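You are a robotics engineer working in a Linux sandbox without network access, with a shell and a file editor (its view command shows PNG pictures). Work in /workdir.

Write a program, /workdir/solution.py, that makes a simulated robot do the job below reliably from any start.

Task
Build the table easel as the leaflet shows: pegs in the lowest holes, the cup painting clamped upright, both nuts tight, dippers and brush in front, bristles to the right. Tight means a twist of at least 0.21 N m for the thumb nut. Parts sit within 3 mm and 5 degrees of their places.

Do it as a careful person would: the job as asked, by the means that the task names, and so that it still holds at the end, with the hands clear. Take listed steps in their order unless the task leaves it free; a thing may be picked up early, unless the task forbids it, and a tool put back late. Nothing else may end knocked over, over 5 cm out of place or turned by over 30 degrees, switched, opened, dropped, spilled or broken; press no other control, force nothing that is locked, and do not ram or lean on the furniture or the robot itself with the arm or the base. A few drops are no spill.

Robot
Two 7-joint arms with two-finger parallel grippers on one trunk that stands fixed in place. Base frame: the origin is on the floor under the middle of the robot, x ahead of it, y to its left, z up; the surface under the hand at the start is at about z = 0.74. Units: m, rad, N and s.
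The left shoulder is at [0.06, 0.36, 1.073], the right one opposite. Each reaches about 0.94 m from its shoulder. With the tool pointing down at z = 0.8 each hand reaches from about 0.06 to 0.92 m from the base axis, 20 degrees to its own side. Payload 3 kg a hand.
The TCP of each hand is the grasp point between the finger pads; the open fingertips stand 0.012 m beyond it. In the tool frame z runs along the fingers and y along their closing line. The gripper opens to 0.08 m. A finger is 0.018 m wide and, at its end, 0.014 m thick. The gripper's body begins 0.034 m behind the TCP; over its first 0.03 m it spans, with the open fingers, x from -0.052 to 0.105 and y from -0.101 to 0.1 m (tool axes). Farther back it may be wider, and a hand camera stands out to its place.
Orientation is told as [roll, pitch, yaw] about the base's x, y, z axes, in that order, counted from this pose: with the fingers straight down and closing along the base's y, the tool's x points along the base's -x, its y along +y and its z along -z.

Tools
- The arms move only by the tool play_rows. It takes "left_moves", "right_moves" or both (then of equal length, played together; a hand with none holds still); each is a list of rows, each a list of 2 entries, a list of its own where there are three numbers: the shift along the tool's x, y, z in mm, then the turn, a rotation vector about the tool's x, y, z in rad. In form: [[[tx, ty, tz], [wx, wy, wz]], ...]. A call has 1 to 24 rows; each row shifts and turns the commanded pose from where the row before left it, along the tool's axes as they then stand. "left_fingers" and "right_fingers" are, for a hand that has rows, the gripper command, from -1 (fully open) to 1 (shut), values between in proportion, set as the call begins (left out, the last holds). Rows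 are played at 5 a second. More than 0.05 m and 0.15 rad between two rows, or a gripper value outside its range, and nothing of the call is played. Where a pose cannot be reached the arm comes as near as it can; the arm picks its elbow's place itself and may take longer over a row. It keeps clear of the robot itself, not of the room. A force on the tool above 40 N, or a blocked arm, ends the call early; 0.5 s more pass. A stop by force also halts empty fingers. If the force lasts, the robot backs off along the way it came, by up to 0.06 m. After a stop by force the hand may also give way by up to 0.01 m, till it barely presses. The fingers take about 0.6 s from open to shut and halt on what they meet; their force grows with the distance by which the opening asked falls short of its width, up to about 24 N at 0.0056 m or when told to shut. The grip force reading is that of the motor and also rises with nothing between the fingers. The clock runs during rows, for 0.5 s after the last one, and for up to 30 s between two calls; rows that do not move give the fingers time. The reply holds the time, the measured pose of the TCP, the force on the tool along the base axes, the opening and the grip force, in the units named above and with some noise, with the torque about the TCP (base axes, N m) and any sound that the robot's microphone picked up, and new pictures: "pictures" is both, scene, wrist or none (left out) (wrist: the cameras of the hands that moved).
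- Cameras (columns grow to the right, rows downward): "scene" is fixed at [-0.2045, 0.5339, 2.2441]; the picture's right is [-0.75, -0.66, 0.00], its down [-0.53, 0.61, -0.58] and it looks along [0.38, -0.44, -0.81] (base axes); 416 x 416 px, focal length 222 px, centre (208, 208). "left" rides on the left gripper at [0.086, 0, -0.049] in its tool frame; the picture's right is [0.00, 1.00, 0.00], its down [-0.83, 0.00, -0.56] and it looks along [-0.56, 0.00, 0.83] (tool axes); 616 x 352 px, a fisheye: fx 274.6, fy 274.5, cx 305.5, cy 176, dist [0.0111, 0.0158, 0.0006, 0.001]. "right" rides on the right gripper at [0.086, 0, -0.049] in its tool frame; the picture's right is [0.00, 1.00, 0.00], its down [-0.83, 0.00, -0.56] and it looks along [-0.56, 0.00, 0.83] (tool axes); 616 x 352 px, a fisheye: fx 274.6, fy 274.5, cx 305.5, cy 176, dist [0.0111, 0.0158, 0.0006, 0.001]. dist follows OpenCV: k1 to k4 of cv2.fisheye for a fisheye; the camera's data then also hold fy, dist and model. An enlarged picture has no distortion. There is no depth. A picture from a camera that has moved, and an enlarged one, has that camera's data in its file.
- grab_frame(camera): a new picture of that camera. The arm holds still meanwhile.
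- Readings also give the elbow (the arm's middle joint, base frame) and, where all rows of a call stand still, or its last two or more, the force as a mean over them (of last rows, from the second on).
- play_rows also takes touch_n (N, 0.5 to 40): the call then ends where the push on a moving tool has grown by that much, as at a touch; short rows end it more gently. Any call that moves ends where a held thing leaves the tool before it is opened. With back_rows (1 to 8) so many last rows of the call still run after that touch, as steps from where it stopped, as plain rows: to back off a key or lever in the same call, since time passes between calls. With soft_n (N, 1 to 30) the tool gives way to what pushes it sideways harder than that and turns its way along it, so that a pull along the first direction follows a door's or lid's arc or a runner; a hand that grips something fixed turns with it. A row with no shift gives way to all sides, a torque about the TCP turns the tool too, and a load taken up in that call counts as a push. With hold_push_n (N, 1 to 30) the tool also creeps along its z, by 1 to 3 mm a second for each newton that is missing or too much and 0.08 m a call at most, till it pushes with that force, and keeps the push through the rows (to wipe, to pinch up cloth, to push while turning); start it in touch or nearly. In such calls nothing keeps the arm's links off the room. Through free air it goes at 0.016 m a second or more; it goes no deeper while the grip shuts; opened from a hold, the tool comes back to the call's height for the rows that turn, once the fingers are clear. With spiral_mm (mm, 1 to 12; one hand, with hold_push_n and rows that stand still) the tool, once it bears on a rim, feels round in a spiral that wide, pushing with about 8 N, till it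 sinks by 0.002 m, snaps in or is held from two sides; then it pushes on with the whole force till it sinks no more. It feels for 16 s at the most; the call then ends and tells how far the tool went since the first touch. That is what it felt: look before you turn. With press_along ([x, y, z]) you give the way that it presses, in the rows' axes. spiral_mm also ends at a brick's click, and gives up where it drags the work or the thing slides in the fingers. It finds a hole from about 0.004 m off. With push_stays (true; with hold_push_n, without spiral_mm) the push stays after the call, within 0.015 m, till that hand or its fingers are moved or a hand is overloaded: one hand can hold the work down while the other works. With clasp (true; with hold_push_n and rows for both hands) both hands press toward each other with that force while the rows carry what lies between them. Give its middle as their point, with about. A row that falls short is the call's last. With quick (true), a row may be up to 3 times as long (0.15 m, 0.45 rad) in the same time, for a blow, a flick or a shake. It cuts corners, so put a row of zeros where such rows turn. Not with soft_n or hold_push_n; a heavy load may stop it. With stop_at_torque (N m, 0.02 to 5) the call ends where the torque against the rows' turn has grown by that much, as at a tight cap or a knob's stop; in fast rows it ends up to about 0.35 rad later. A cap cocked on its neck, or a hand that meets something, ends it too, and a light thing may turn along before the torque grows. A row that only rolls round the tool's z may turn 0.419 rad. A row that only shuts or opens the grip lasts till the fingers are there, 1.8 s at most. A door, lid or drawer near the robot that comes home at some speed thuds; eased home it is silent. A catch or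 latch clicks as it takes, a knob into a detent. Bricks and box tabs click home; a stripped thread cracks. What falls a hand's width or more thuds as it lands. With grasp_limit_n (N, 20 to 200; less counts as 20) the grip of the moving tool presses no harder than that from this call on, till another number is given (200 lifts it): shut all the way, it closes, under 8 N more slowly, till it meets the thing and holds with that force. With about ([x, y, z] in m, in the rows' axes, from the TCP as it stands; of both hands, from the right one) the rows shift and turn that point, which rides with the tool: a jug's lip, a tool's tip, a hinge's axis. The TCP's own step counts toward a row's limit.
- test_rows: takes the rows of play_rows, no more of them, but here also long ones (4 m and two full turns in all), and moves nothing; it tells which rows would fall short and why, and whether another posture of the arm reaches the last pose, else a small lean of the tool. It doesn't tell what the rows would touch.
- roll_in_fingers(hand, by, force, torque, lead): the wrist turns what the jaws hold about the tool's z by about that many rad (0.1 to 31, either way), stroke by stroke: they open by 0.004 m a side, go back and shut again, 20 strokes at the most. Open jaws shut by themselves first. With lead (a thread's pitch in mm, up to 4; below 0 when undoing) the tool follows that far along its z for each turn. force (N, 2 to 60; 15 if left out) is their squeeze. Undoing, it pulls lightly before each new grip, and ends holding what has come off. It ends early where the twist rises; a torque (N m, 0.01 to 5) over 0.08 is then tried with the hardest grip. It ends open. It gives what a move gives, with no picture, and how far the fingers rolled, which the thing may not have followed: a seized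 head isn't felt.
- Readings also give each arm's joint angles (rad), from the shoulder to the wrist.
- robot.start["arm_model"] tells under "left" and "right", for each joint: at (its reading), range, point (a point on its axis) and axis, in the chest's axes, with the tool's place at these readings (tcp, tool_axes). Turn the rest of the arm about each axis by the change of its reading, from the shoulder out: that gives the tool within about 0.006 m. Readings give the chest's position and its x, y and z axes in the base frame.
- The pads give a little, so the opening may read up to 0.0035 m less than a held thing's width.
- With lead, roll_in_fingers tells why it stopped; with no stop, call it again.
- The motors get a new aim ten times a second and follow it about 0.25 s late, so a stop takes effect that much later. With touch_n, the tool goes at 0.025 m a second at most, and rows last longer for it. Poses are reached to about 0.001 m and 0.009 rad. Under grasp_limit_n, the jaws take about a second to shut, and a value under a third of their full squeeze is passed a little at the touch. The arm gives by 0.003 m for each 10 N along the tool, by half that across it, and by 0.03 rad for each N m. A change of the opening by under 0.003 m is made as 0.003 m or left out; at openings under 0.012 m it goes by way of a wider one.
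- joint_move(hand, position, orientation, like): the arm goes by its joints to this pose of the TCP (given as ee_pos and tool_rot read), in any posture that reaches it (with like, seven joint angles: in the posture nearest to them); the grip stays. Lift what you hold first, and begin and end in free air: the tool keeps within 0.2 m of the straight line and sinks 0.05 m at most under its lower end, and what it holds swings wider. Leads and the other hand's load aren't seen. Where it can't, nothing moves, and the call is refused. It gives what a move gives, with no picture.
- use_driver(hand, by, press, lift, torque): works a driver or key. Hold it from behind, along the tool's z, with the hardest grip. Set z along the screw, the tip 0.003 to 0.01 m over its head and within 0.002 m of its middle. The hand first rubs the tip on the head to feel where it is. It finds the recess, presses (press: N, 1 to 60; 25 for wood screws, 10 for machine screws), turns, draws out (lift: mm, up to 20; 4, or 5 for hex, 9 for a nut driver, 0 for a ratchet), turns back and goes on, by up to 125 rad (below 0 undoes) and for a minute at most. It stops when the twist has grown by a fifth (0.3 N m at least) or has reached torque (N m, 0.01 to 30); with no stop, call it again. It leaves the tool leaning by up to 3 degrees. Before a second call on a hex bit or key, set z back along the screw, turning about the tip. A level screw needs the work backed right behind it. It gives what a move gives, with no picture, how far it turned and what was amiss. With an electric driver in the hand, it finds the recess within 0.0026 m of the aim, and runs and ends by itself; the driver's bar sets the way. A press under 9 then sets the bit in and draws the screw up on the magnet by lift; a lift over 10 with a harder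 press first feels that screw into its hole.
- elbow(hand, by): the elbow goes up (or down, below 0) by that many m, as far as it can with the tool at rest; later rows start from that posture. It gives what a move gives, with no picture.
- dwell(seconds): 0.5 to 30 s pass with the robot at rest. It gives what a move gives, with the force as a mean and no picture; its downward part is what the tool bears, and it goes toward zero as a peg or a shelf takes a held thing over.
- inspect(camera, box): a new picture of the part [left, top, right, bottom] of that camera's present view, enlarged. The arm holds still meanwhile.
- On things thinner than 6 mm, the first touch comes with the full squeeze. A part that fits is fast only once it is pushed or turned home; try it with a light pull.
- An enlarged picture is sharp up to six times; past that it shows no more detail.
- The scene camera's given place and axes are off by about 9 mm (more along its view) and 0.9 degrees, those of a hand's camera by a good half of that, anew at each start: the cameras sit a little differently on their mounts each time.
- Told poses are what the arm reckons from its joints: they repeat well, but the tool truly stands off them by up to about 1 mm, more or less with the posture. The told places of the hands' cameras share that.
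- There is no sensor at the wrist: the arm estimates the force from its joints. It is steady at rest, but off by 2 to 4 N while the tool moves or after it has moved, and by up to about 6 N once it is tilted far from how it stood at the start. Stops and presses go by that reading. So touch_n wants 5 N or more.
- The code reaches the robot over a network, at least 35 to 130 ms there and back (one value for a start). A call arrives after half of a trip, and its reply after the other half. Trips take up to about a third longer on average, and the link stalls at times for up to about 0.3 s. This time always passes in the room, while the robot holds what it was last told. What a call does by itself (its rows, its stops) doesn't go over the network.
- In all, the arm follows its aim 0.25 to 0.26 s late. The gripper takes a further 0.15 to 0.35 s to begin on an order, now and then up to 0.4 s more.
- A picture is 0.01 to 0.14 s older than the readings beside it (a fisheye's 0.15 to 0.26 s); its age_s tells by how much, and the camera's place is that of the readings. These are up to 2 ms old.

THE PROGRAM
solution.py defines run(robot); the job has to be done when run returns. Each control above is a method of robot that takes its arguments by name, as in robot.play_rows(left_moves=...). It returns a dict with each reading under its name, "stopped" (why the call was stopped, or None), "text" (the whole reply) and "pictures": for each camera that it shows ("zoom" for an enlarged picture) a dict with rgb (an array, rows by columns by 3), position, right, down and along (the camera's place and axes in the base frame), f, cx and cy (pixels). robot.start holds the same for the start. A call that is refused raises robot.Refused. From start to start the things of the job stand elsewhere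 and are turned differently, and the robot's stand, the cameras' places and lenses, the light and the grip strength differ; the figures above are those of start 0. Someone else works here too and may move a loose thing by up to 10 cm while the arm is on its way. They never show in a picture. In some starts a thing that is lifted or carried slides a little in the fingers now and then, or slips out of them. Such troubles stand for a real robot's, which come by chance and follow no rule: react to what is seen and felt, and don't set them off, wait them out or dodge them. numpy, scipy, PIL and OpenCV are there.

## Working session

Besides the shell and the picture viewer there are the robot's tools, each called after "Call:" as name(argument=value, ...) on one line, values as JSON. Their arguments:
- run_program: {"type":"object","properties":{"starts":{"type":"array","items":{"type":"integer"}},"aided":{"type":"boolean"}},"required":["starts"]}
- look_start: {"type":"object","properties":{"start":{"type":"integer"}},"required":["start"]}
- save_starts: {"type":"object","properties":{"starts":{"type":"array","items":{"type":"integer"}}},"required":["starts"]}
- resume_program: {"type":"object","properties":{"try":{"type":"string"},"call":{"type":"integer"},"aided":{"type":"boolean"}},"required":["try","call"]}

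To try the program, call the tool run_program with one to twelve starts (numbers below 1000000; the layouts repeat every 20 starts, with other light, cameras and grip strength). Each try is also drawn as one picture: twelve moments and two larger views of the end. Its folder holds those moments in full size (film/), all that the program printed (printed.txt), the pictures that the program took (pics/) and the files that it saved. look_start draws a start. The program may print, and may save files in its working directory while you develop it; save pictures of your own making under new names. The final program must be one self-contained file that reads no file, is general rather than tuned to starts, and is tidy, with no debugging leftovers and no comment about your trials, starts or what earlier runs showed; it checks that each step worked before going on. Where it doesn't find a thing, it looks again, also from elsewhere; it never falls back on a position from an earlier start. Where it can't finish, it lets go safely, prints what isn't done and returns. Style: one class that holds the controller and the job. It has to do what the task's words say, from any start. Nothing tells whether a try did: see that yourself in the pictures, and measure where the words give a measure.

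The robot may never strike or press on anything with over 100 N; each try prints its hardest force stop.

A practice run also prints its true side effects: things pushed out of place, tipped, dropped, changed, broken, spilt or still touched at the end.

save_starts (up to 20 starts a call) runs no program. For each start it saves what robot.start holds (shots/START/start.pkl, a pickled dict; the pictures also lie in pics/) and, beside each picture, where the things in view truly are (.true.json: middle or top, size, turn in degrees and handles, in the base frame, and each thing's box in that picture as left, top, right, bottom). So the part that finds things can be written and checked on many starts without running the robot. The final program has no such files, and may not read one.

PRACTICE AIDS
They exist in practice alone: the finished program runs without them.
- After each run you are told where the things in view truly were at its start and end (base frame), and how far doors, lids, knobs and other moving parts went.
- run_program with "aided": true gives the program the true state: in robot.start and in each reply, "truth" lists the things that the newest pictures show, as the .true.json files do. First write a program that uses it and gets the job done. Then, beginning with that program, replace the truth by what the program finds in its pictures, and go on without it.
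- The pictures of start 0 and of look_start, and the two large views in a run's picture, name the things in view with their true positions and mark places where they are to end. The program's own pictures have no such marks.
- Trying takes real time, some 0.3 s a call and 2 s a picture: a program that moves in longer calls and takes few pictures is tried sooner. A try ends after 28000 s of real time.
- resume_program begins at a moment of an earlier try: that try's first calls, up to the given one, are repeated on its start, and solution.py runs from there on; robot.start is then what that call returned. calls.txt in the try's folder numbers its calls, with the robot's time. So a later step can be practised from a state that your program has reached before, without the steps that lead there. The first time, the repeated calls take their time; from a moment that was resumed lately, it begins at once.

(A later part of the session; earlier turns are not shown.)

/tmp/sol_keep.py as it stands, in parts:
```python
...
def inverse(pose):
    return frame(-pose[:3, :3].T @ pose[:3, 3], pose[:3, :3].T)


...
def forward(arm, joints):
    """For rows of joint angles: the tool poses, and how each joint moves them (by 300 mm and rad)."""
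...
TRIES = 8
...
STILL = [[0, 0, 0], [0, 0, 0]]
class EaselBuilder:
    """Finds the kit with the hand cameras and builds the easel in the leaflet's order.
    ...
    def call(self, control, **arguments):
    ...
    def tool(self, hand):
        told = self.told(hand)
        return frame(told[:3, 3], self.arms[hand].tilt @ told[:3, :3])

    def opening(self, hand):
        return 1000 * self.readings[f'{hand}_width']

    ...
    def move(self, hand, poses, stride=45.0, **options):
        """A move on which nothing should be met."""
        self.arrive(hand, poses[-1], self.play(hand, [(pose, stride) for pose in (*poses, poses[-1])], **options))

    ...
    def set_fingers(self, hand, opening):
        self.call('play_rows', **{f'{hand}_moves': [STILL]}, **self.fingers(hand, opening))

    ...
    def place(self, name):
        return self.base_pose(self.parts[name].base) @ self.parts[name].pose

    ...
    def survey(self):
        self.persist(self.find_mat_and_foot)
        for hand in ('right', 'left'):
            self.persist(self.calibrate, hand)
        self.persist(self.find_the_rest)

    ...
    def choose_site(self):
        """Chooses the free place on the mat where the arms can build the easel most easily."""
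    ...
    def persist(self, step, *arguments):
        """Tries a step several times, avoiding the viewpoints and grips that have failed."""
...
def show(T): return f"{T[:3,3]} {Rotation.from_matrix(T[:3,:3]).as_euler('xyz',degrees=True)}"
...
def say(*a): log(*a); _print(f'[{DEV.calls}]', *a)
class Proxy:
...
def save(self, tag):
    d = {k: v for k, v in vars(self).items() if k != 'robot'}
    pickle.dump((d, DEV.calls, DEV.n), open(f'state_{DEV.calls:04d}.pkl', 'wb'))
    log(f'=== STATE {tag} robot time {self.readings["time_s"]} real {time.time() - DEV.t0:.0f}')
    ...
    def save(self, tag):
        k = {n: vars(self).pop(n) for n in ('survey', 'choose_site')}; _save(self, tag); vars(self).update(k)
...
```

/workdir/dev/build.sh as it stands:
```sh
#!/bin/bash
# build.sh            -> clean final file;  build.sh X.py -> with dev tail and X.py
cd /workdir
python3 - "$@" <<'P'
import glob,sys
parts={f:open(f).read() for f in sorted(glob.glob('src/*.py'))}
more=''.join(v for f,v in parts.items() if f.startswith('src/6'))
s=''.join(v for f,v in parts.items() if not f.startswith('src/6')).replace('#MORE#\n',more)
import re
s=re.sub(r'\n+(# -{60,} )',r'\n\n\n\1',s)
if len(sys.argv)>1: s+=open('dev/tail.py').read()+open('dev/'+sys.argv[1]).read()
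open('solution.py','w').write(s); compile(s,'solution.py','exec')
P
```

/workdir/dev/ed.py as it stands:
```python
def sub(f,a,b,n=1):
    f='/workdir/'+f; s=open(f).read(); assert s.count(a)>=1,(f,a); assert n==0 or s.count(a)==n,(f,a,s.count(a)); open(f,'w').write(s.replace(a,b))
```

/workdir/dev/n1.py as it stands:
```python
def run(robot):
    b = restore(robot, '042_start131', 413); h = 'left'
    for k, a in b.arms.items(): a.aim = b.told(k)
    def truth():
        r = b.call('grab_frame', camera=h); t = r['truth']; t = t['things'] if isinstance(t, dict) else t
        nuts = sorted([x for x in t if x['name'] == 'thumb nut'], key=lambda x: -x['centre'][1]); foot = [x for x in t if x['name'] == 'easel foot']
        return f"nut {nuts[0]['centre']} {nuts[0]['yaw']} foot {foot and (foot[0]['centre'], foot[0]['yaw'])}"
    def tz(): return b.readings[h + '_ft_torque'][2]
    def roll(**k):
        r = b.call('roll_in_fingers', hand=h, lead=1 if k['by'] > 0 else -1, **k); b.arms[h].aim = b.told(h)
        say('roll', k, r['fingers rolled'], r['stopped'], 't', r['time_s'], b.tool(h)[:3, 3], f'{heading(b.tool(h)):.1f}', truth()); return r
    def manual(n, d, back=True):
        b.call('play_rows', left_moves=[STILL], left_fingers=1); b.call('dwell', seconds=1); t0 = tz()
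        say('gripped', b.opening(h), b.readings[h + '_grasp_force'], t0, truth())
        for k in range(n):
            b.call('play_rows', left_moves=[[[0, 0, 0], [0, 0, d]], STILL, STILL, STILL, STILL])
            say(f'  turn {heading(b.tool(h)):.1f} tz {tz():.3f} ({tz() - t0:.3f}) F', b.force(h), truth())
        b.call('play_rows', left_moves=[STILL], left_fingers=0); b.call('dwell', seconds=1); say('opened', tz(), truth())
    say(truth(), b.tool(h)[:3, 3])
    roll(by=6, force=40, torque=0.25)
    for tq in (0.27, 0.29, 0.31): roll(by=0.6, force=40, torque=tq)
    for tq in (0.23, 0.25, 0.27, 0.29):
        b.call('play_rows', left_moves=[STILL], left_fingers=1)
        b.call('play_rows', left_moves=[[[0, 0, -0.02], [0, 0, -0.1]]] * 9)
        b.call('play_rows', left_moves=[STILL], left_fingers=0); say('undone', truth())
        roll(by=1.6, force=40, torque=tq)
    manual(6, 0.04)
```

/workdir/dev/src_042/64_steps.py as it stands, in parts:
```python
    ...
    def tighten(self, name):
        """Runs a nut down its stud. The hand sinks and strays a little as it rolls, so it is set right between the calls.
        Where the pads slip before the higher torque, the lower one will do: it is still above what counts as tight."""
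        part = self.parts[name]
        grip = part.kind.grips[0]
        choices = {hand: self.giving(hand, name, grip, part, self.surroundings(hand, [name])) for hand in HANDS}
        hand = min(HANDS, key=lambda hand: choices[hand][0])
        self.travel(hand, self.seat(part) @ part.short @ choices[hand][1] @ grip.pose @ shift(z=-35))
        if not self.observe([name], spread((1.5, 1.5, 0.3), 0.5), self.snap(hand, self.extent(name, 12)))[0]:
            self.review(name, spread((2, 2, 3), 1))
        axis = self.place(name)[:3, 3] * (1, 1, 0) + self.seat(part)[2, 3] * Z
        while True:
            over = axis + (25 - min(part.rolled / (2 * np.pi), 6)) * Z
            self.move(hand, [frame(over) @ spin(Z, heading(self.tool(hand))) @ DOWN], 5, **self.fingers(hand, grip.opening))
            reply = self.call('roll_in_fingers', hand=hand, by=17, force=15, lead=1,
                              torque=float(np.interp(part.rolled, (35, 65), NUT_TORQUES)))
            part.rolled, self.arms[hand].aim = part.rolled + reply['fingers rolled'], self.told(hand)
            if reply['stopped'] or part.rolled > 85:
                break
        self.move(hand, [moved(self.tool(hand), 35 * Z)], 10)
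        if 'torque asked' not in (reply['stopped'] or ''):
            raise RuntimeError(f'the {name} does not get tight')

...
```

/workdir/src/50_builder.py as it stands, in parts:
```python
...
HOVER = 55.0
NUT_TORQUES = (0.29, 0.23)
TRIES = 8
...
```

Call:
resume_program(try="042_start131", call=446, aided=true)

```text
start 131: the program ran to its end; ended at 1321 s after 45 calls; force stops 0; side effects: none; picture: runs/044_start131/film.png
truly, at the start (base frame, m): easel foot middle [0.793, -0.035, 0.771], turned -1.0 degrees; easel upright middle [0.88, 0.397, 0.877], turned -90.0 degrees; ledge peg middle [0.808, -0.163, 0.768], turned -90.0 degrees; thick washer middle [0.808, -0.293, 0.763], turned -90.0 degrees; small steel dipper middle [0.723, -0.294, 0.767], turned -90.0 degrees; easel upright middle [0.88, 0.297, 0.877], turned -90.0 degrees; ledge peg middle [0.808, -0.223, 0.768], turned -90.0 degrees; thick washer middle [0.808, -0.353, 0.763], turned -90.0 degrees; small steel dipper middle [0.723, -0.354, 0.767], turned -90.0 degrees; dark easel ledge middle [0.647, 0.254, 0.763], turned 9.0 degrees; small cup painting middle [0.893, -0.263, 0.817], turned -90.0 degrees; easel clamp bar middle [0.74, 0.454, 0.761], turned -89.0 degrees; easel head rail middle [0.813, 0.332, 0.758], turned -90.0 degrees; black study brush middle [0.643, -0.254, 0.768], turned -90.0 degrees; thumb nut middle [0.706, -0.156, 0.76], turned 26.0 degrees; thumb nut middle [0.718, -0.241, 0.76], turned -99.0 degrees
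truly, at the end (base frame, m): easel foot middle [0.682, 0.031, 0.771], turned -59.0 degrees; easel upright middle [0.66, 0.135, 0.877], turned 121.0 degrees; thick washer middle [0.763, -0.036, 0.984], turned -104.0 degrees; small steel dipper middle [0.723, -0.294, 0.767], turned -90.0 degrees; easel upright middle [0.763, -0.036, 0.877], turned -59.0 degrees; thick washer middle [0.66, 0.135, 0.984], turned -39.0 degrees; small steel dipper middle [0.723, -0.354, 0.767], turned -90.0 degrees; dark easel ledge middle [0.702, 0.043, 0.818], turned -59.0 degrees; small cup painting middle [0.693, 0.039, 0.876], turned -59.0 degrees; easel clamp bar middle [0.704, 0.045, 0.943], turned -59.0 degrees; easel head rail middle [0.712, 0.049, 0.977], turned -59.0 degrees; black study brush middle [0.643, -0.254, 0.768], turned -90.0 degrees; thumb nut middle [0.763, -0.036, 0.994], turned -4.0 degrees; thumb nut middle [0.66, 0.135, 0.994], turned -9.0 degrees; easel work board middle [0.766, 0.036, 0.76], turned -90.0 degrees
58, 0.133, 0.994] -1.0 foot ([0.681, 0.03, 0.771], -59.0)
[422] roll {'by': 0.6, 'force': 15, 'torque': 0.15} 0.035 the twist at the wrist rose to the torque asked for t 1159.0 [ 658.1  132.3 1007. ] -138.7 nut [0.658, 0.133, 0.994] -4.0 foot ([0.681, 0.03, 0.771], -59.0)
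[424] roll {'by': 0.6, 'force': 15, 'torque': 0.18} 0.035 the twist at the wrist rose to the torque asked for t 1172.1 [ 658.2  132.5 1006.8] -141.7 nut [0.658, 0.133, 0.994] -8.0 foot ([0.681, 0.03, 0.771], -59.0)
[426] roll {'by': 0.6, 'force': 15, 'torque': 0.21} 0.035 the twist at the wrist rose to the torque asked for t 1184.7 [ 658.1  132.4 1006.9] -145.2 nut [0.658, 0.133, 0.994] -9.0 foot ([0.681, 0.03, 0.771], -59.0)
[428] roll {'by': 0.6, 'force': 15, 'torque': 0.23} 0.035 the twist at the wrist rose to the torque asked for t 1197.2 [ 658.   132.2 1006.9] -147.6 nut [0.658, 0.133, 0.994] -10.0 foot ([0.681, 0.03, 0.771], -59.0)
[430] roll {'by': 0.6, 'force': 15, 'torque': 0.25} 0.593 None t 1204.3 [ 657.7  132.4 1006.8] 178.3 nut [0.658, 0.133, 0.994] -10.0 foot ([0.681, 0.03, 0.771], -59.0)
[432] roll {'by': 0.6, 'force': 15, 'torque': 0.27} 0.593 None t 1211.4 [ 657.8  132.4 1007. ] 143.6 nut [0.658, 0.133, 0.994] -10.0 foot ([0.681, 0.03, 0.771], -59.0)
[434] roll {'by': 0.6, 'force': 15, 'torque': 0.29} 0.593 None t 1232.8 [ 657.7  132.6 1007. ] 163.1 nut [0.658, 0.133, 0.994] -10.0 foot ([0.681, 0.03, 0.771], -59.0)
[438] undone nut [0.658, 0.133, 0.994] 42.0 foot ([0.681, 0.03, 0.771], -59.0)
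[440] roll {'by': 3, 'force': 15, 'torque': 0.21} 0.733 the twist at the wrist rose to the torque asked for t 1253.0 [ 658.4  132.5 1006.6] -144.2 nut [0.658, 0.133, 0.994] -10.0 foot ([0.681, 0.03, 0.771], -59.0)
[444] undone nut [0.659, 0.132, 0.994] 42.0 foot ([0.681, 0.03, 0.771], -59.0)
[446] roll {'by': 3, 'force': 15, 'torque': 0.23} 0.716 the twist at the wrist rose to the torque asked for t 1273.1 [ 658.7  132.3 1006.1] -82.6 nut [0.659, 0.133, 0.994] -8.0 foot ([0.681, 0.03, 0.771], -59.0)
[450] undone nut [0.657, 0.133, 0.994] 43.0 foot ([0.681, 0.031, 0.771], -59.0)
[452] roll {'by': 3, 'force': 15, 'torque': 0.25} 3.002 None t 1297.9 [ 657.3  132.6 1006.4] -170.8 nut [0.659, 0.135, 0.994] -6.0 foot ([0.681, 0.031, 0.771], -59.0)
[456] undone nut [0.658, 0.134, 0.994] 46.0 foot ([0.682, 0.031, 0.771], -59.0)
[458] roll {'by': 3, 'force': 15, 'torque': 0.27} 3.002 None t 1320.7 [ 655.8  134.1 1005.9] -171.3 nut [0.66, 0.135, 0.994] -9.0 foot ([0.682, 0.031, 0.771], -59.0)
```

```bash
cd /workdir; cat runs/044_start131/printed.txt | cut -c1-250
```

```text
[414] nut [0.659, 0.133, 0.995] -148.0 foot ([0.681, 0.03, 0.771], -59.0) [ 658.6  132.9 1007.1]
[416] roll {'by': 2.4, 'force': 15, 'torque': 0.085} 2.409 None t 1109.2 [ 658.1  132.4 1006.9] 119.3 nut [0.658, 0.132, 0.994] 75.0 foot ([0.681, 0.03, 0.771], -59.0)
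[418] roll {'by': 2.4, 'force': 15, 'torque': 0.085} 1.117 the twist at the wrist rose to the torque asked for t 1133.7 [ 658.   132.  1006.9] -135.2 nut [0.659, 0.133, 0.994] 0.0 foot ([0.681, 0.03, 0.771], -59.0)
[420] roll {'by': 0.6, 'force': 15, 'torque': 0.12} 0.035 the twist at the wrist rose to the torque asked for t 1146.1 [ 657.9  131.9 1006.9] -136.0 nut [0.658, 0.133, 0.994] -1.0 foot ([0.681, 0.03, 0.771], -59.0)
[422] roll {'by': 0.6, 'force': 15, 'torque': 0.15} 0.035 the twist at the wrist rose to the torque asked for t 1159.0 [ 658.1  132.3 1007. ] -138.7 nut [0.658, 0.133, 0.994] -4.0 foot ([0.681, 0.03, 0.771], -59.0)
[424] roll {'by': 0.6, 'force': 15, 'torque': 0.18} 0.035 the twist at the wrist rose to the torque asked for t 1172.1 [ 658.2  132.5 1006.8] -141.7 nut [0.658, 0.133, 0.994] -8.0 foot ([0.681, 0.03, 0.771], -59.0)
[426] roll {'by': 0.6, 'force': 15, 'torque': 0.21} 0.035 the twist at the wrist rose to the torque asked for t 1184.7 [ 658.1  132.4 1006.9] -145.2 nut [0.658, 0.133, 0.994] -9.0 foot ([0.681, 0.03, 0.771], -59.0)
[428] roll {'by': 0.6, 'force': 15, 'torque': 0.23} 0.035 the twist at the wrist rose to the torque asked for t 1197.2 [ 658.   132.2 1006.9] -147.6 nut [0.658, 0.133, 0.994] -10.0 foot ([0.681, 0.03, 0.771], -59.0)
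[430] roll {'by': 0.6, 'force': 15, 'torque': 0.25} 0.593 None t 1204.3 [ 657.7  132.4 1006.8] 178.3 nut [0.658, 0.133, 0.994] -10.0 foot ([0.681, 0.03, 0.771], -59.0)
[432] roll {'by': 0.6, 'force': 15, 'torque': 0.27} 0.593 None t 1211.4 [ 657.8  132.4 1007. ] 143.6 nut [0.658, 0.133, 0.994] -10.0 foot ([0.681, 0.03, 0.771], -59.0)
[434] roll {'by': 0.6, 'force': 15, 'torque': 0.29} 0.593 None t 1232.8 [ 657.7  132.6 1007. ] 163.1 nut [0.658, 0.133, 0.994] -10.0 foot ([0.681, 0.03, 0.771], -59.0)
[438] undone nut [0.658, 0.133, 0.994] 42.0 foot ([0.681, 0.03, 0.771], -59.0)
[440] roll {'by': 3, 'force': 15, 'torque': 0.21} 0.733 the twist at the wrist rose to the torque asked for t 1253.0 [ 658.4  132.5 1006.6] -144.2 nut [0.658, 0.133, 0.994] -10.0 foot ([0.681, 0.03, 0.771], -59.0)
[444] undone nut [0.659, 0.132, 0.994] 42.0 foot ([0.681, 0.03, 0.771], -59.0)
[446] roll {'by': 3, 'force': 15, 'torque': 0.23} 0.716 the twist at the wrist rose to the torque asked for t 1273.1 [ 658.7  132.3 1006.1] -82.6 nut [0.659, 0.133, 0.994] -8.0 foot ([0.681, 0.03, 0.771], -59.0)
[450] undone nut [0.657, 0.133, 0.994] 43.0 foot ([0.681, 0.031, 0.771], -59.0)
[452] roll {'by': 3, 'force': 15, 'torque': 0.25} 3.002 None t 1297.9 [ 657.3  132.6 1006.4] -170.8 nut [0.659, 0.135, 0.994] -6.0 foot ([0.681, 0.031, 0.771], -59.0)
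[456] undone nut [0.658, 0.134, 0.994] 46.0 foot ([0.682, 0.031, 0.771], -59.0)
[458] roll {'by': 3, 'force': 15, 'torque': 0.27} 3.002 None t 1320.7 [ 655.8  134.1 1005.9] -171.3 nut [0.66, 0.135, 0.994] -9.0 foot ([0.682, 0.031, 0.771], -59.0)
```

```bash
cd /workdir; python3 - <<'E'
s=open('dev/n1.py').read()
s=s[:s.index("    say(truth(), b.tool")]+'''    say(truth(), b.tool(h)[:3, 3])
    roll(by=6, force=40, torque=0.25)
    for tq in (0.27, 0.29, 0.31): roll(by=0.6, force=40, torque=tq)
    for tq in (0.23, 0.25, 0.27, 0.29):
        b.call('play_rows', left_moves=[STILL], left_fingers=1)
        b.call('play_rows', left_moves=[[[0, 0, -0.02], [0, 0, -0.1]]] * 9)
        b.call('play_rows', left_moves=[STILL], left_fingers=0); say('undone', truth())
        roll(by=1.6, force=40, torque=tq)
    manual(6, 0.04)
'''
open('dev/n1.py','w').write(s)
E
dev/build.sh n1.py
```

```text
(no output)
```

Call:
resume_program(try="042_start131", call=446, aided=true)

```text
start 131: the program ran to its end; ended at 1255 s after 51 calls; force stops 0; side effects: none; picture: runs/045_start131/film.png
truly, at the start (base frame, m): easel foot middle [0.793, -0.035, 0.771], turned -1.0 degrees; easel upright middle [0.88, 0.397, 0.877], turned -90.0 degrees; ledge peg middle [0.808, -0.163, 0.768], turned -90.0 degrees; thick washer middle [0.808, -0.293, 0.763], turned -90.0 degrees; small steel dipper middle [0.723, -0.294, 0.767], turned -90.0 degrees; easel upright middle [0.88, 0.297, 0.877], turned -90.0 degrees; ledge peg middle [0.808, -0.223, 0.768], turned -90.0 degrees; thick washer middle [0.808, -0.353, 0.763], turned -90.0 degrees; small steel dipper middle [0.723, -0.354, 0.767], turned -90.0 degrees; dark easel ledge middle [0.647, 0.254,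 0.763], turned 9.0 degrees; small cup painting middle [0.893, -0.263, 0.817], turned -90.0 degrees; easel clamp bar middle [0.74, 0.454, 0.761], turned -89.0 degrees; easel head rail middle [0.813, 0.332, 0.758], turned -90.0 degrees; black study brush middle [0.643, -0.254, 0.768], turned -90.0 degrees; thumb nut middle [0.706, -0.156, 0.76], turned 26.0 degrees; thumb nut middle [0.718, -0.241, 0.76], turned -99.0 degrees
truly, at the end (base frame, m): easel foot middle [0.681, 0.03, 0.771], turned -59.0 degrees; easel upright middle [0.66, 0.133, 0.878], turned 120.0 degrees; thick washer middle [0.76, -0.039, 0.984], turned -105.0 degrees; small steel dipper middle [0.723, -0.294, 0.767], turned -90.0 degrees; easel upright middle [0.761, -0.039, 0.878], turned -59.0 degrees; thick washer middle [0.659, 0.133, 0.984], turned -40.0 degrees; small steel dipper middle [0.723, -0.354, 0.767], turned -90.0 degrees; dark easel ledge middle [0.702, 0.042, 0.818], turned -59.0 degrees; small cup painting middle [0.692, 0.037, 0.876], turned -59.0 degrees; easel clamp bar middle [0.703, 0.043, 0.943], turned -59.0 degrees; easel head rail middle [0.71, 0.047, 0.977], turned -60.0 degrees; black study brush middle [0.643, -0.254, 0.768], turned -90.0 degrees; thumb nut middle [0.76, -0.039, 0.994], turned -5.0 degrees; thumb nut middle [0.659, 0.133, 0.994], turned -14.0 degrees; easel work board middle [0.766, 0.036, 0.76], turned -90.0 degrees
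roll {'by': 0.6, 'force': 40, 'torque': 0.29} 0.017 the twist at the wrist rose to the torque asked for t 1143.9 [ 660.   133.2 1006.6] -153.0 nut [0.659, 0.133, 0.994] -15.0 foot ([0.681, 0.03, 0.771], -59.0)
[422] roll {'by': 0.6, 'force': 40, 'torque': 0.31} 0.0 the twist at the wrist rose to the torque asked for t 1156.4 [ 660.3  133.4 1006.6] -153.4 nut [0.659, 0.133, 0.994] -15.0 foot ([0.681, 0.03, 0.771], -59.0)
[426] undone nut [0.659, 0.132, 0.994] 32.0 foot ([0.681, 0.03, 0.771], -59.0)
[428] roll {'by': 1.6, 'force': 40, 'torque': 0.23} 0.768 the twist at the wrist rose to the torque asked for t 1176.6 [ 660.1  133.1 1006.4] -111.2 nut [0.66, 0.133, 0.994] -6.0 foot ([0.681, 0.03, 0.771], -59.0)
[432] undone nut [0.66, 0.133, 0.994] 45.0 foot ([0.681, 0.03, 0.771], -59.0)
[434] roll {'by': 1.6, 'force': 40, 'torque': 0.25} 0.838 the twist at the wrist rose to the torque asked for t 1197.0 [ 659.7  132.7 1006.1] -83.4 nut [0.66, 0.133, 0.994] -9.0 foot ([0.681, 0.03, 0.771], -59.0)
[438] undone nut [0.659, 0.133, 0.994] 43.0 foot ([0.681, 0.03, 0.771], -59.0)
[440] roll {'by': 1.6, 'force': 40, 'torque': 0.27} 0.908 the twist at the wrist rose to the torque asked for t 1218.0 [ 659.8  132.1 1006.2] -55.2 nut [0.659, 0.133, 0.994] -10.0 foot ([0.681, 0.03, 0.771], -59.0)
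[444] undone nut [0.659, 0.132, 0.994] 41.0 foot ([0.681, 0.03, 0.771], -59.0)
[446] roll {'by': 1.6, 'force': 40, 'torque': 0.29} 0.838 the twist at the wrist rose to the torque asked for t 1238.0 [ 659.2  131.7 1006.5] -25.1 nut [0.659, 0.132, 0.994] -11.0 foot ([0.681, 0.03, 0.771], -59.0)
[449] gripped 26.5 30.3 -0.17 nut [0.659, 0.132, 0.994] -11.0 foot ([0.681, 0.03, 0.771], -59.0)
[451]   turn -27.0 tz -0.010 (0.160) F [1.4 1.4 0.2] nut [0.659, 0.133, 0.994] -11.0 foot ([0.681, 0.03, 0.771], -59.0)
[453]   turn -29.0 tz 0.120 (0.290) F [1.  0.7 1.1] nut [0.659, 0.133, 0.994] -12.0 foot ([0.681, 0.03, 0.771], -59.0)
[455]   turn -31.3 tz 0.190 (0.360) F [1.2 2.9 1. ] nut [0.659, 0.133, 0.994] -13.0 foot ([0.681, 0.03, 0.771], -59.0)
[457]   turn -33.6 tz 0.160 (0.330) F [-0.2  4.8  0.3] nut [0.659, 0.132, 0.994] -14.0 foot ([0.681, 0.03, 0.771], -59.0)
[459]   turn -35.9 tz 0.180 (0.350) F [-0.7  0.7  1.7] nut [0.659, 0.132, 0.994] -14.0 foot ([0.681, 0.03, 0.771], -59.0)
[461]   turn -38.5 tz 0.030 (0.200) F [1.5 1.  0.6] nut [0.659, 0.133, 0.994] -14.0 foot ([0.681, 0.03, 0.771], -59.0)
[464] opened -0.14 nut [0.659, 0.133, 0.994] -14.0 foot ([0.681, 0.03, 0.771], -59.0)
```

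```bash
cd /workdir; cat runs/045_start131/printed.txt | cut -c1-250
```

```text
[414] nut [0.659, 0.133, 0.995] -148.0 foot ([0.681, 0.03, 0.771], -59.0) [ 658.6  132.9 1007.1]
[416] roll {'by': 6, 'force': 40, 'torque': 0.25} 3.718 the twist at the wrist rose to the torque asked for t 1119.5 [ 659.   133.1 1006.7] -148.5 nut [0.659, 0.133, 0.994] -14.0 foot ([0.681, 0.03, 0.771], -59.0)
[418] roll {'by': 0.6, 'force': 40, 'torque': 0.27} 0.035 the twist at the wrist rose to the torque asked for t 1131.8 [ 659.9  133.2 1006.6] -151.3 nut [0.659, 0.133, 0.994] -15.0 foot ([0.681, 0.03, 0.771], -59.0)
[420] roll {'by': 0.6, 'force': 40, 'torque': 0.29} 0.017 the twist at the wrist rose to the torque asked for t 1143.9 [ 660.   133.2 1006.6] -153.0 nut [0.659, 0.133, 0.994] -15.0 foot ([0.681, 0.03, 0.771], -59.0)
[422] roll {'by': 0.6, 'force': 40, 'torque': 0.31} 0.0 the twist at the wrist rose to the torque asked for t 1156.4 [ 660.3  133.4 1006.6] -153.4 nut [0.659, 0.133, 0.994] -15.0 foot ([0.681, 0.03, 0.771], -59.0)
[426] undone nut [0.659, 0.132, 0.994] 32.0 foot ([0.681, 0.03, 0.771], -59.0)
[428] roll {'by': 1.6, 'force': 40, 'torque': 0.23} 0.768 the twist at the wrist rose to the torque asked for t 1176.6 [ 660.1  133.1 1006.4] -111.2 nut [0.66, 0.133, 0.994] -6.0 foot ([0.681, 0.03, 0.771], -59.0)
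[432] undone nut [0.66, 0.133, 0.994] 45.0 foot ([0.681, 0.03, 0.771], -59.0)
[434] roll {'by': 1.6, 'force': 40, 'torque': 0.25} 0.838 the twist at the wrist rose to the torque asked for t 1197.0 [ 659.7  132.7 1006.1] -83.4 nut [0.66, 0.133, 0.994] -9.0 foot ([0.681, 0.03, 0.771], -59.0)
[438] undone nut [0.659, 0.133, 0.994] 43.0 foot ([0.681, 0.03, 0.771], -59.0)
[440] roll {'by': 1.6, 'force': 40, 'torque': 0.27} 0.908 the twist at the wrist rose to the torque asked for t 1218.0 [ 659.8  132.1 1006.2] -55.2 nut [0.659, 0.133, 0.994] -10.0 foot ([0.681, 0.03, 0.771], -59.0)
[444] undone nut [0.659, 0.132, 0.994] 41.0 foot ([0.681, 0.03, 0.771], -59.0)
[446] roll {'by': 1.6, 'force': 40, 'torque': 0.29} 0.838 the twist at the wrist rose to the torque asked for t 1238.0 [ 659.2  131.7 1006.5] -25.1 nut [0.659, 0.132, 0.994] -11.0 foot ([0.681, 0.03, 0.771], -59.0)
[449] gripped 26.5 30.3 -0.17 nut [0.659, 0.132, 0.994] -11.0 foot ([0.681, 0.03, 0.771], -59.0)
[451]   turn -27.0 tz -0.010 (0.160) F [1.4 1.4 0.2] nut [0.659, 0.133, 0.994] -11.0 foot ([0.681, 0.03, 0.771], -59.0)
[453]   turn -29.0 tz 0.120 (0.290) F [1.  0.7 1.1] nut [0.659, 0.133, 0.994] -12.0 foot ([0.681, 0.03, 0.771], -59.0)
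[455]   turn -31.3 tz 0.190 (0.360) F [1.2 2.9 1. ] nut [0.659, 0.133, 0.994] -13.0 foot ([0.681, 0.03, 0.771], -59.0)
[457]   turn -33.6 tz 0.160 (0.330) F [-0.2  4.8  0.3] nut [0.659, 0.132, 0.994] -14.0 foot ([0.681, 0.03, 0.771], -59.0)
[459]   turn -35.9 tz 0.180 (0.350) F [-0.7  0.7  1.7] nut [0.659, 0.132, 0.994] -14.0 foot ([0.681, 0.03, 0.771], -59.0)
[461]   turn -38.5 tz 0.030 (0.200) F [1.5 1.  0.6] nut [0.659, 0.133, 0.994] -14.0 foot ([0.681, 0.03, 0.771], -59.0)
[464] opened -0.14 nut [0.659, 0.133, 0.994] -14.0 foot ([0.681, 0.03, 0.771], -59.0)
```

```bash
cd /workdir; python3 - <<'E'
exec(open('/workdir/dev/ed.py').read())
sub('src/64_steps.py','by=17, force=15, lead=1','by=17, force=40, lead=1')
sub('src/50_builder.py','NUT_TORQUES = (0.29, 0.23)','NUT_TORQUES = (0.28, 0.23)')
sub('src/64_steps.py','(35, 65), NUT_TORQUES','(35, 52), NUT_TORQUES')
E
for d in runs/03[6-9]* runs/04[0-2]*; do grep -H -E 'Trying again|Giving' $d/printed.txt | sed -E 's/runs.//; s/.printed.txt//; s/!!! Trying again//' | head -5; done | cut -c1-150; for d in runs/04[0-2]*; do grep -B4 'slipped out' $d/log.txt | grep -v -E 'fit v|obs|gap' | cut -c1-200 | sed "s/^/$(basename $d) /"; done
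```

```text
037_start13:[71] : the right upright stopped 4 mm short.
037_start13:[83] : the foot is not where it should be.
037_start13:[94] : the foot is not where it should be.
037_start13:[105] : the foot is not where it should be.
037_start13:[116] : the foot is not where it should be.
037_start5:[146] : the right peg is not where it was put.
037_start5:[148] : the right peg was not found.
037_start5:[150] : the right peg was not found.
037_start5:[152] : the right peg was not found.
037_start5:[154] : the right peg was not found.
039_start13:[179] : the fingers met something beside the ledge.
039_start13:[187] : the fingers met something beside the ledge.
039_start13:[195] : the fingers met something beside the ledge.
039_start13:[203] : the fingers met something beside the ledge.
039_start13:[211] : the fingers met something beside the ledge.
039_start20:[52] : the foot stopped 4 mm short.
039_start20:[66] : the foot stopped 3 mm short.
039_start20:[80] : the foot stopped 4 mm short.
039_start20:[94] : the foot stopped 3 mm short.
039_start20:[101] : the foot stopped 3 mm short.
039_start22:[54] : the foot stopped 6 mm short.
039_start22:[68] : the foot stopped 6 mm short.
039_start22:[82] : the foot stopped 6 mm short.
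039_start22:[96] : the foot stopped 6 mm short.
039_start22:[110] : the foot stopped 6 mm short.
039_start36:[107] : the left upright sits 6 mm off.
039_start36:[381] : the left nut is not where it was.
039_start36:[451] : the left dipper slipped out of the fingers.
039_start5:[226] : the clamp is not where it was.
039_start5:[230] : the clamp is not where it was.
039_start5:[234] : the clamp is not where it was.
039_start5:[238] : the clamp is not where it was.
039_start5:[242] : the clamp is not where it was.
039_start9:[380] : the left nut is not where it was.
040_start42:[83] : the right upright stopped 24 mm short.
040_start46:[484] : the left dipper stopped 8 mm short.
040_start50:[352] : the right washer is not where it was put.
040_start50:[376] : no hand can bring the right washer to its seat.
040_start50:[376] : no hand can bring the right washer to its seat.
040_start50:[376] : no hand can bring the right washer to its seat.
040_start50:[376] : no hand can bring the right washer to its seat.
040_start51:[274] : no hand can bring the rail to its seat.
040_start51:[274] : no hand can bring the rail to its seat.
040_start51:[274] : no hand can bring the rail to its seat.
040_start51:[274] : no hand can bring the rail to its seat.
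040_start51:[274] : no hand can bring the rail to its seat.
040_start52:[79] : the right upright stopped 28 mm short.
040_start52:[287] : the rail is not where it was.
040_start52:[289] : no hand can bring the rail to its seat.
040_start52:[289] : no hand can bring the rail to its seat.
040_start52:[289] : no hand can bring the rail to its seat.
040_start54:[230] : the painting stopped 3 mm short.
040_start54:[443] : the right dipper is not where it was.
040_start55:[453] : the left dipper is not where it was.
040_start57:[230] : the clamp is not where it was.
040_start58:[197] : the ledge stopped 2 mm short.
041_start114:[68] : the left dipper was not found.
042_start119:[247] : the clamp slipped out of the fingers.
042_start119:[379] : the left washer stopped 10 mm short.
042_start125:[284] : the rail slipped out of the fingers.
042_start129:[78] : the right upright is not where it should be.
042_start129:[246] : the painting stopped 7 mm short.
042_start129:[350] : the right washer slipped out of the fingers.
042_start129:[353] : no hand can bring the right washer to its seat.
042_start129:[355] : no hand can bring the right washer to its seat.
042_start131:[375] : the right nut is not between the fingers.
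042_start131:[448] : the left nut does not get tight.
042_start131:[458] : the left nut is not where it was put.
042_start131:[486] : the left nut was not found.
042_start131:[517] : the left nut was not found.
042_start132:[115] : no hand can bring the right peg to its seat.
042_start132:[117] : no hand can bring the right peg to its seat.
042_start132:[119] : no hand can bring the right peg to its seat.
042_start132:[121] : no hand can bring the right peg to its seat.
042_start132:[123] : no hand can bring the right peg to its seat.
042_start133:[186] : the left hand did not get there (stopped in row 9 (left hand): the held thing left the tool; the commanded pose is now the measur
042_start133:[187] : the clamp slipped out of the fingers.
042_start133:[398] : the left nut is not where it was.
042_start136:[406] : the left nut is not between the fingers.
042_start119 [246] PUT clamp
042_start119 [247]    >> play_rows head pan, tilt: [0.003, 0.679]
042_start119 [247]    >> play_rows stopped in row 5 (left hand): the held thing left the tool; the commanded pose is now the measured one
042_start119 [247]    STOP stopped in row 5 (left hand): the held thing left the tool; the commanded pose is now the measured one
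042_start119 [247] !!! Trying again: the clamp slipped out of the fingers.
042_start125 [283]    play left {} to [789.53 513.21 796.38] err [-0.33 -0.81  1.02] [-1.79 -0.9  -2.27] F [ 0.2 -1.9 -1.4] w 23.1
042_start125 [283] PUT rail
042_start125 [284]    >> joint_move stopped (left hand): the held thing left the tool; the commanded pose is now the measured one
042_start125 [284]    STOP stopped (left hand): the held thing left the tool; the commanded pose is now the measured one
042_start125 [284] !!! Trying again: the rail slipped out of the fingers.
042_start129 [348]    went [(653, 203, 1130), (410, 403, 1123)] left tcp [ 410.  404. 1123.] tw 38 lean 0.00 elbow [ -65.  344. 1374.] side -1 q [-0.13 -0.65  0.    2.55  0.    1.24 -0.12] t 637.6 dq 0.0
042_start129 [350]    >> joint_move heard: thud
042_start129 [350]    >> joint_move stopped (right hand): the held thing left the tool; the commanded pose is now the measured one
042_start129 [350]    STOP stopped (right hand): the held thing left the tool; the commanded pose is now the measured one
042_start129 [350] !!! Trying again: the right washer slipped out of the fingers.
042_start133 [186]    play left {} to [721.34 359.53 806.96] err [-0.64  0.47  0.04] [ 0.41 -1.86 -5.29] F [ 0.5  0.1 -1.5] w 38.2
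042_start133 [186] !!! Trying again: the left hand did not get there (stopped in row 9 (left hand): the held thing left the tool; the commanded pose is now the measured one).
042_start133 [186] === STATE trouble robot time 363.3 real 611
042_start133 [186] PUT clamp
042_start133 [187] !!! Trying again: the clamp slipped out of the fingers.
```

```bash
cd /workdir; cat > dev/d1.py <<'E'
def run(robot):
    rng = np.random.default_rng(int(np.asarray(robot.start['pictures']['left']['rgb'], np.int64).sum()))
    side = lambda: ('right ', 'left ')[rng.integers(2)]
    drops = {side() + ('upright', 'peg')[rng.integers(2)], side() + 'washer', 'left nut', side() + 'dipper', 'brush'}
    say('drops', drops)
    b = EaselBuilder(Proxy(robot)); _follow = EaselBuilder.follow
    def follow(self, hand, poses, joints):
        arm = self.arms[hand]
        if arm.held not in drops: return _follow(self, hand, poses, joints)
        drops.remove(arm.held)
        lengths = np.r_[0, np.cumsum(np.linalg.norm(np.diff(poses[:, :3, 3], axis=0), axis=1))]
        at = rng.uniform(0.03, 0.8) * lengths[-1]; k = int(np.searchsorted(lengths, at)); u = (at - lengths[k - 1]) / (lengths[k] - lengths[k - 1])
        q = joints[k - 1] + u * (joints[k] - joints[k - 1])
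        if k == 1:
            p = poses[0] + u * (poses[1] - poses[0]); self.move(hand, [p], 30)
        else:
            p = forward(arm, q[None])[0][0]
            _follow(self, hand, np.array([*poses[:k], p, p]), np.array([*joints[:k], q, q]))
        say('DROP', arm.held, show(self.place(arm.held)), 'tray', show(inverse(self.tray) @ self.place(arm.held)))
        self.set_fingers(hand, self.opening(hand) + 10); self.call('dwell', seconds=1.5); self.set_fingers(hand, 0)
        say('did not fall'); raise RuntimeError('test')
    EaselBuilder.follow = follow
    _finish = EaselBuilder.finish
    def finish(self, name):
        if name == 'left nut': self.parts[name].stage = 'done'
        else: _finish(self, name)
    EaselBuilder.finish = finish
    global TRIES; TRIES = 5
    b.survey(); b.choose_site()
    for name, part in b.parts.items():
        try: b.persist(b.install, name)
        except RuntimeError as e:
            say('FAILED', name, e); save(b, 'failed')
            if not name.endswith(('washer', 'nut', 'dipper', 'brush')): break
            try: b.persist(b.withdraw)
            except RuntimeError: break
            part.lost, part.stage = False, 'done'
            if name.endswith('washer'): b.parts[name.replace('washer', 'nut')].stage = 'done'
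    say('END')
E
dev/build.sh d1.py
```

```text
(no output)
```

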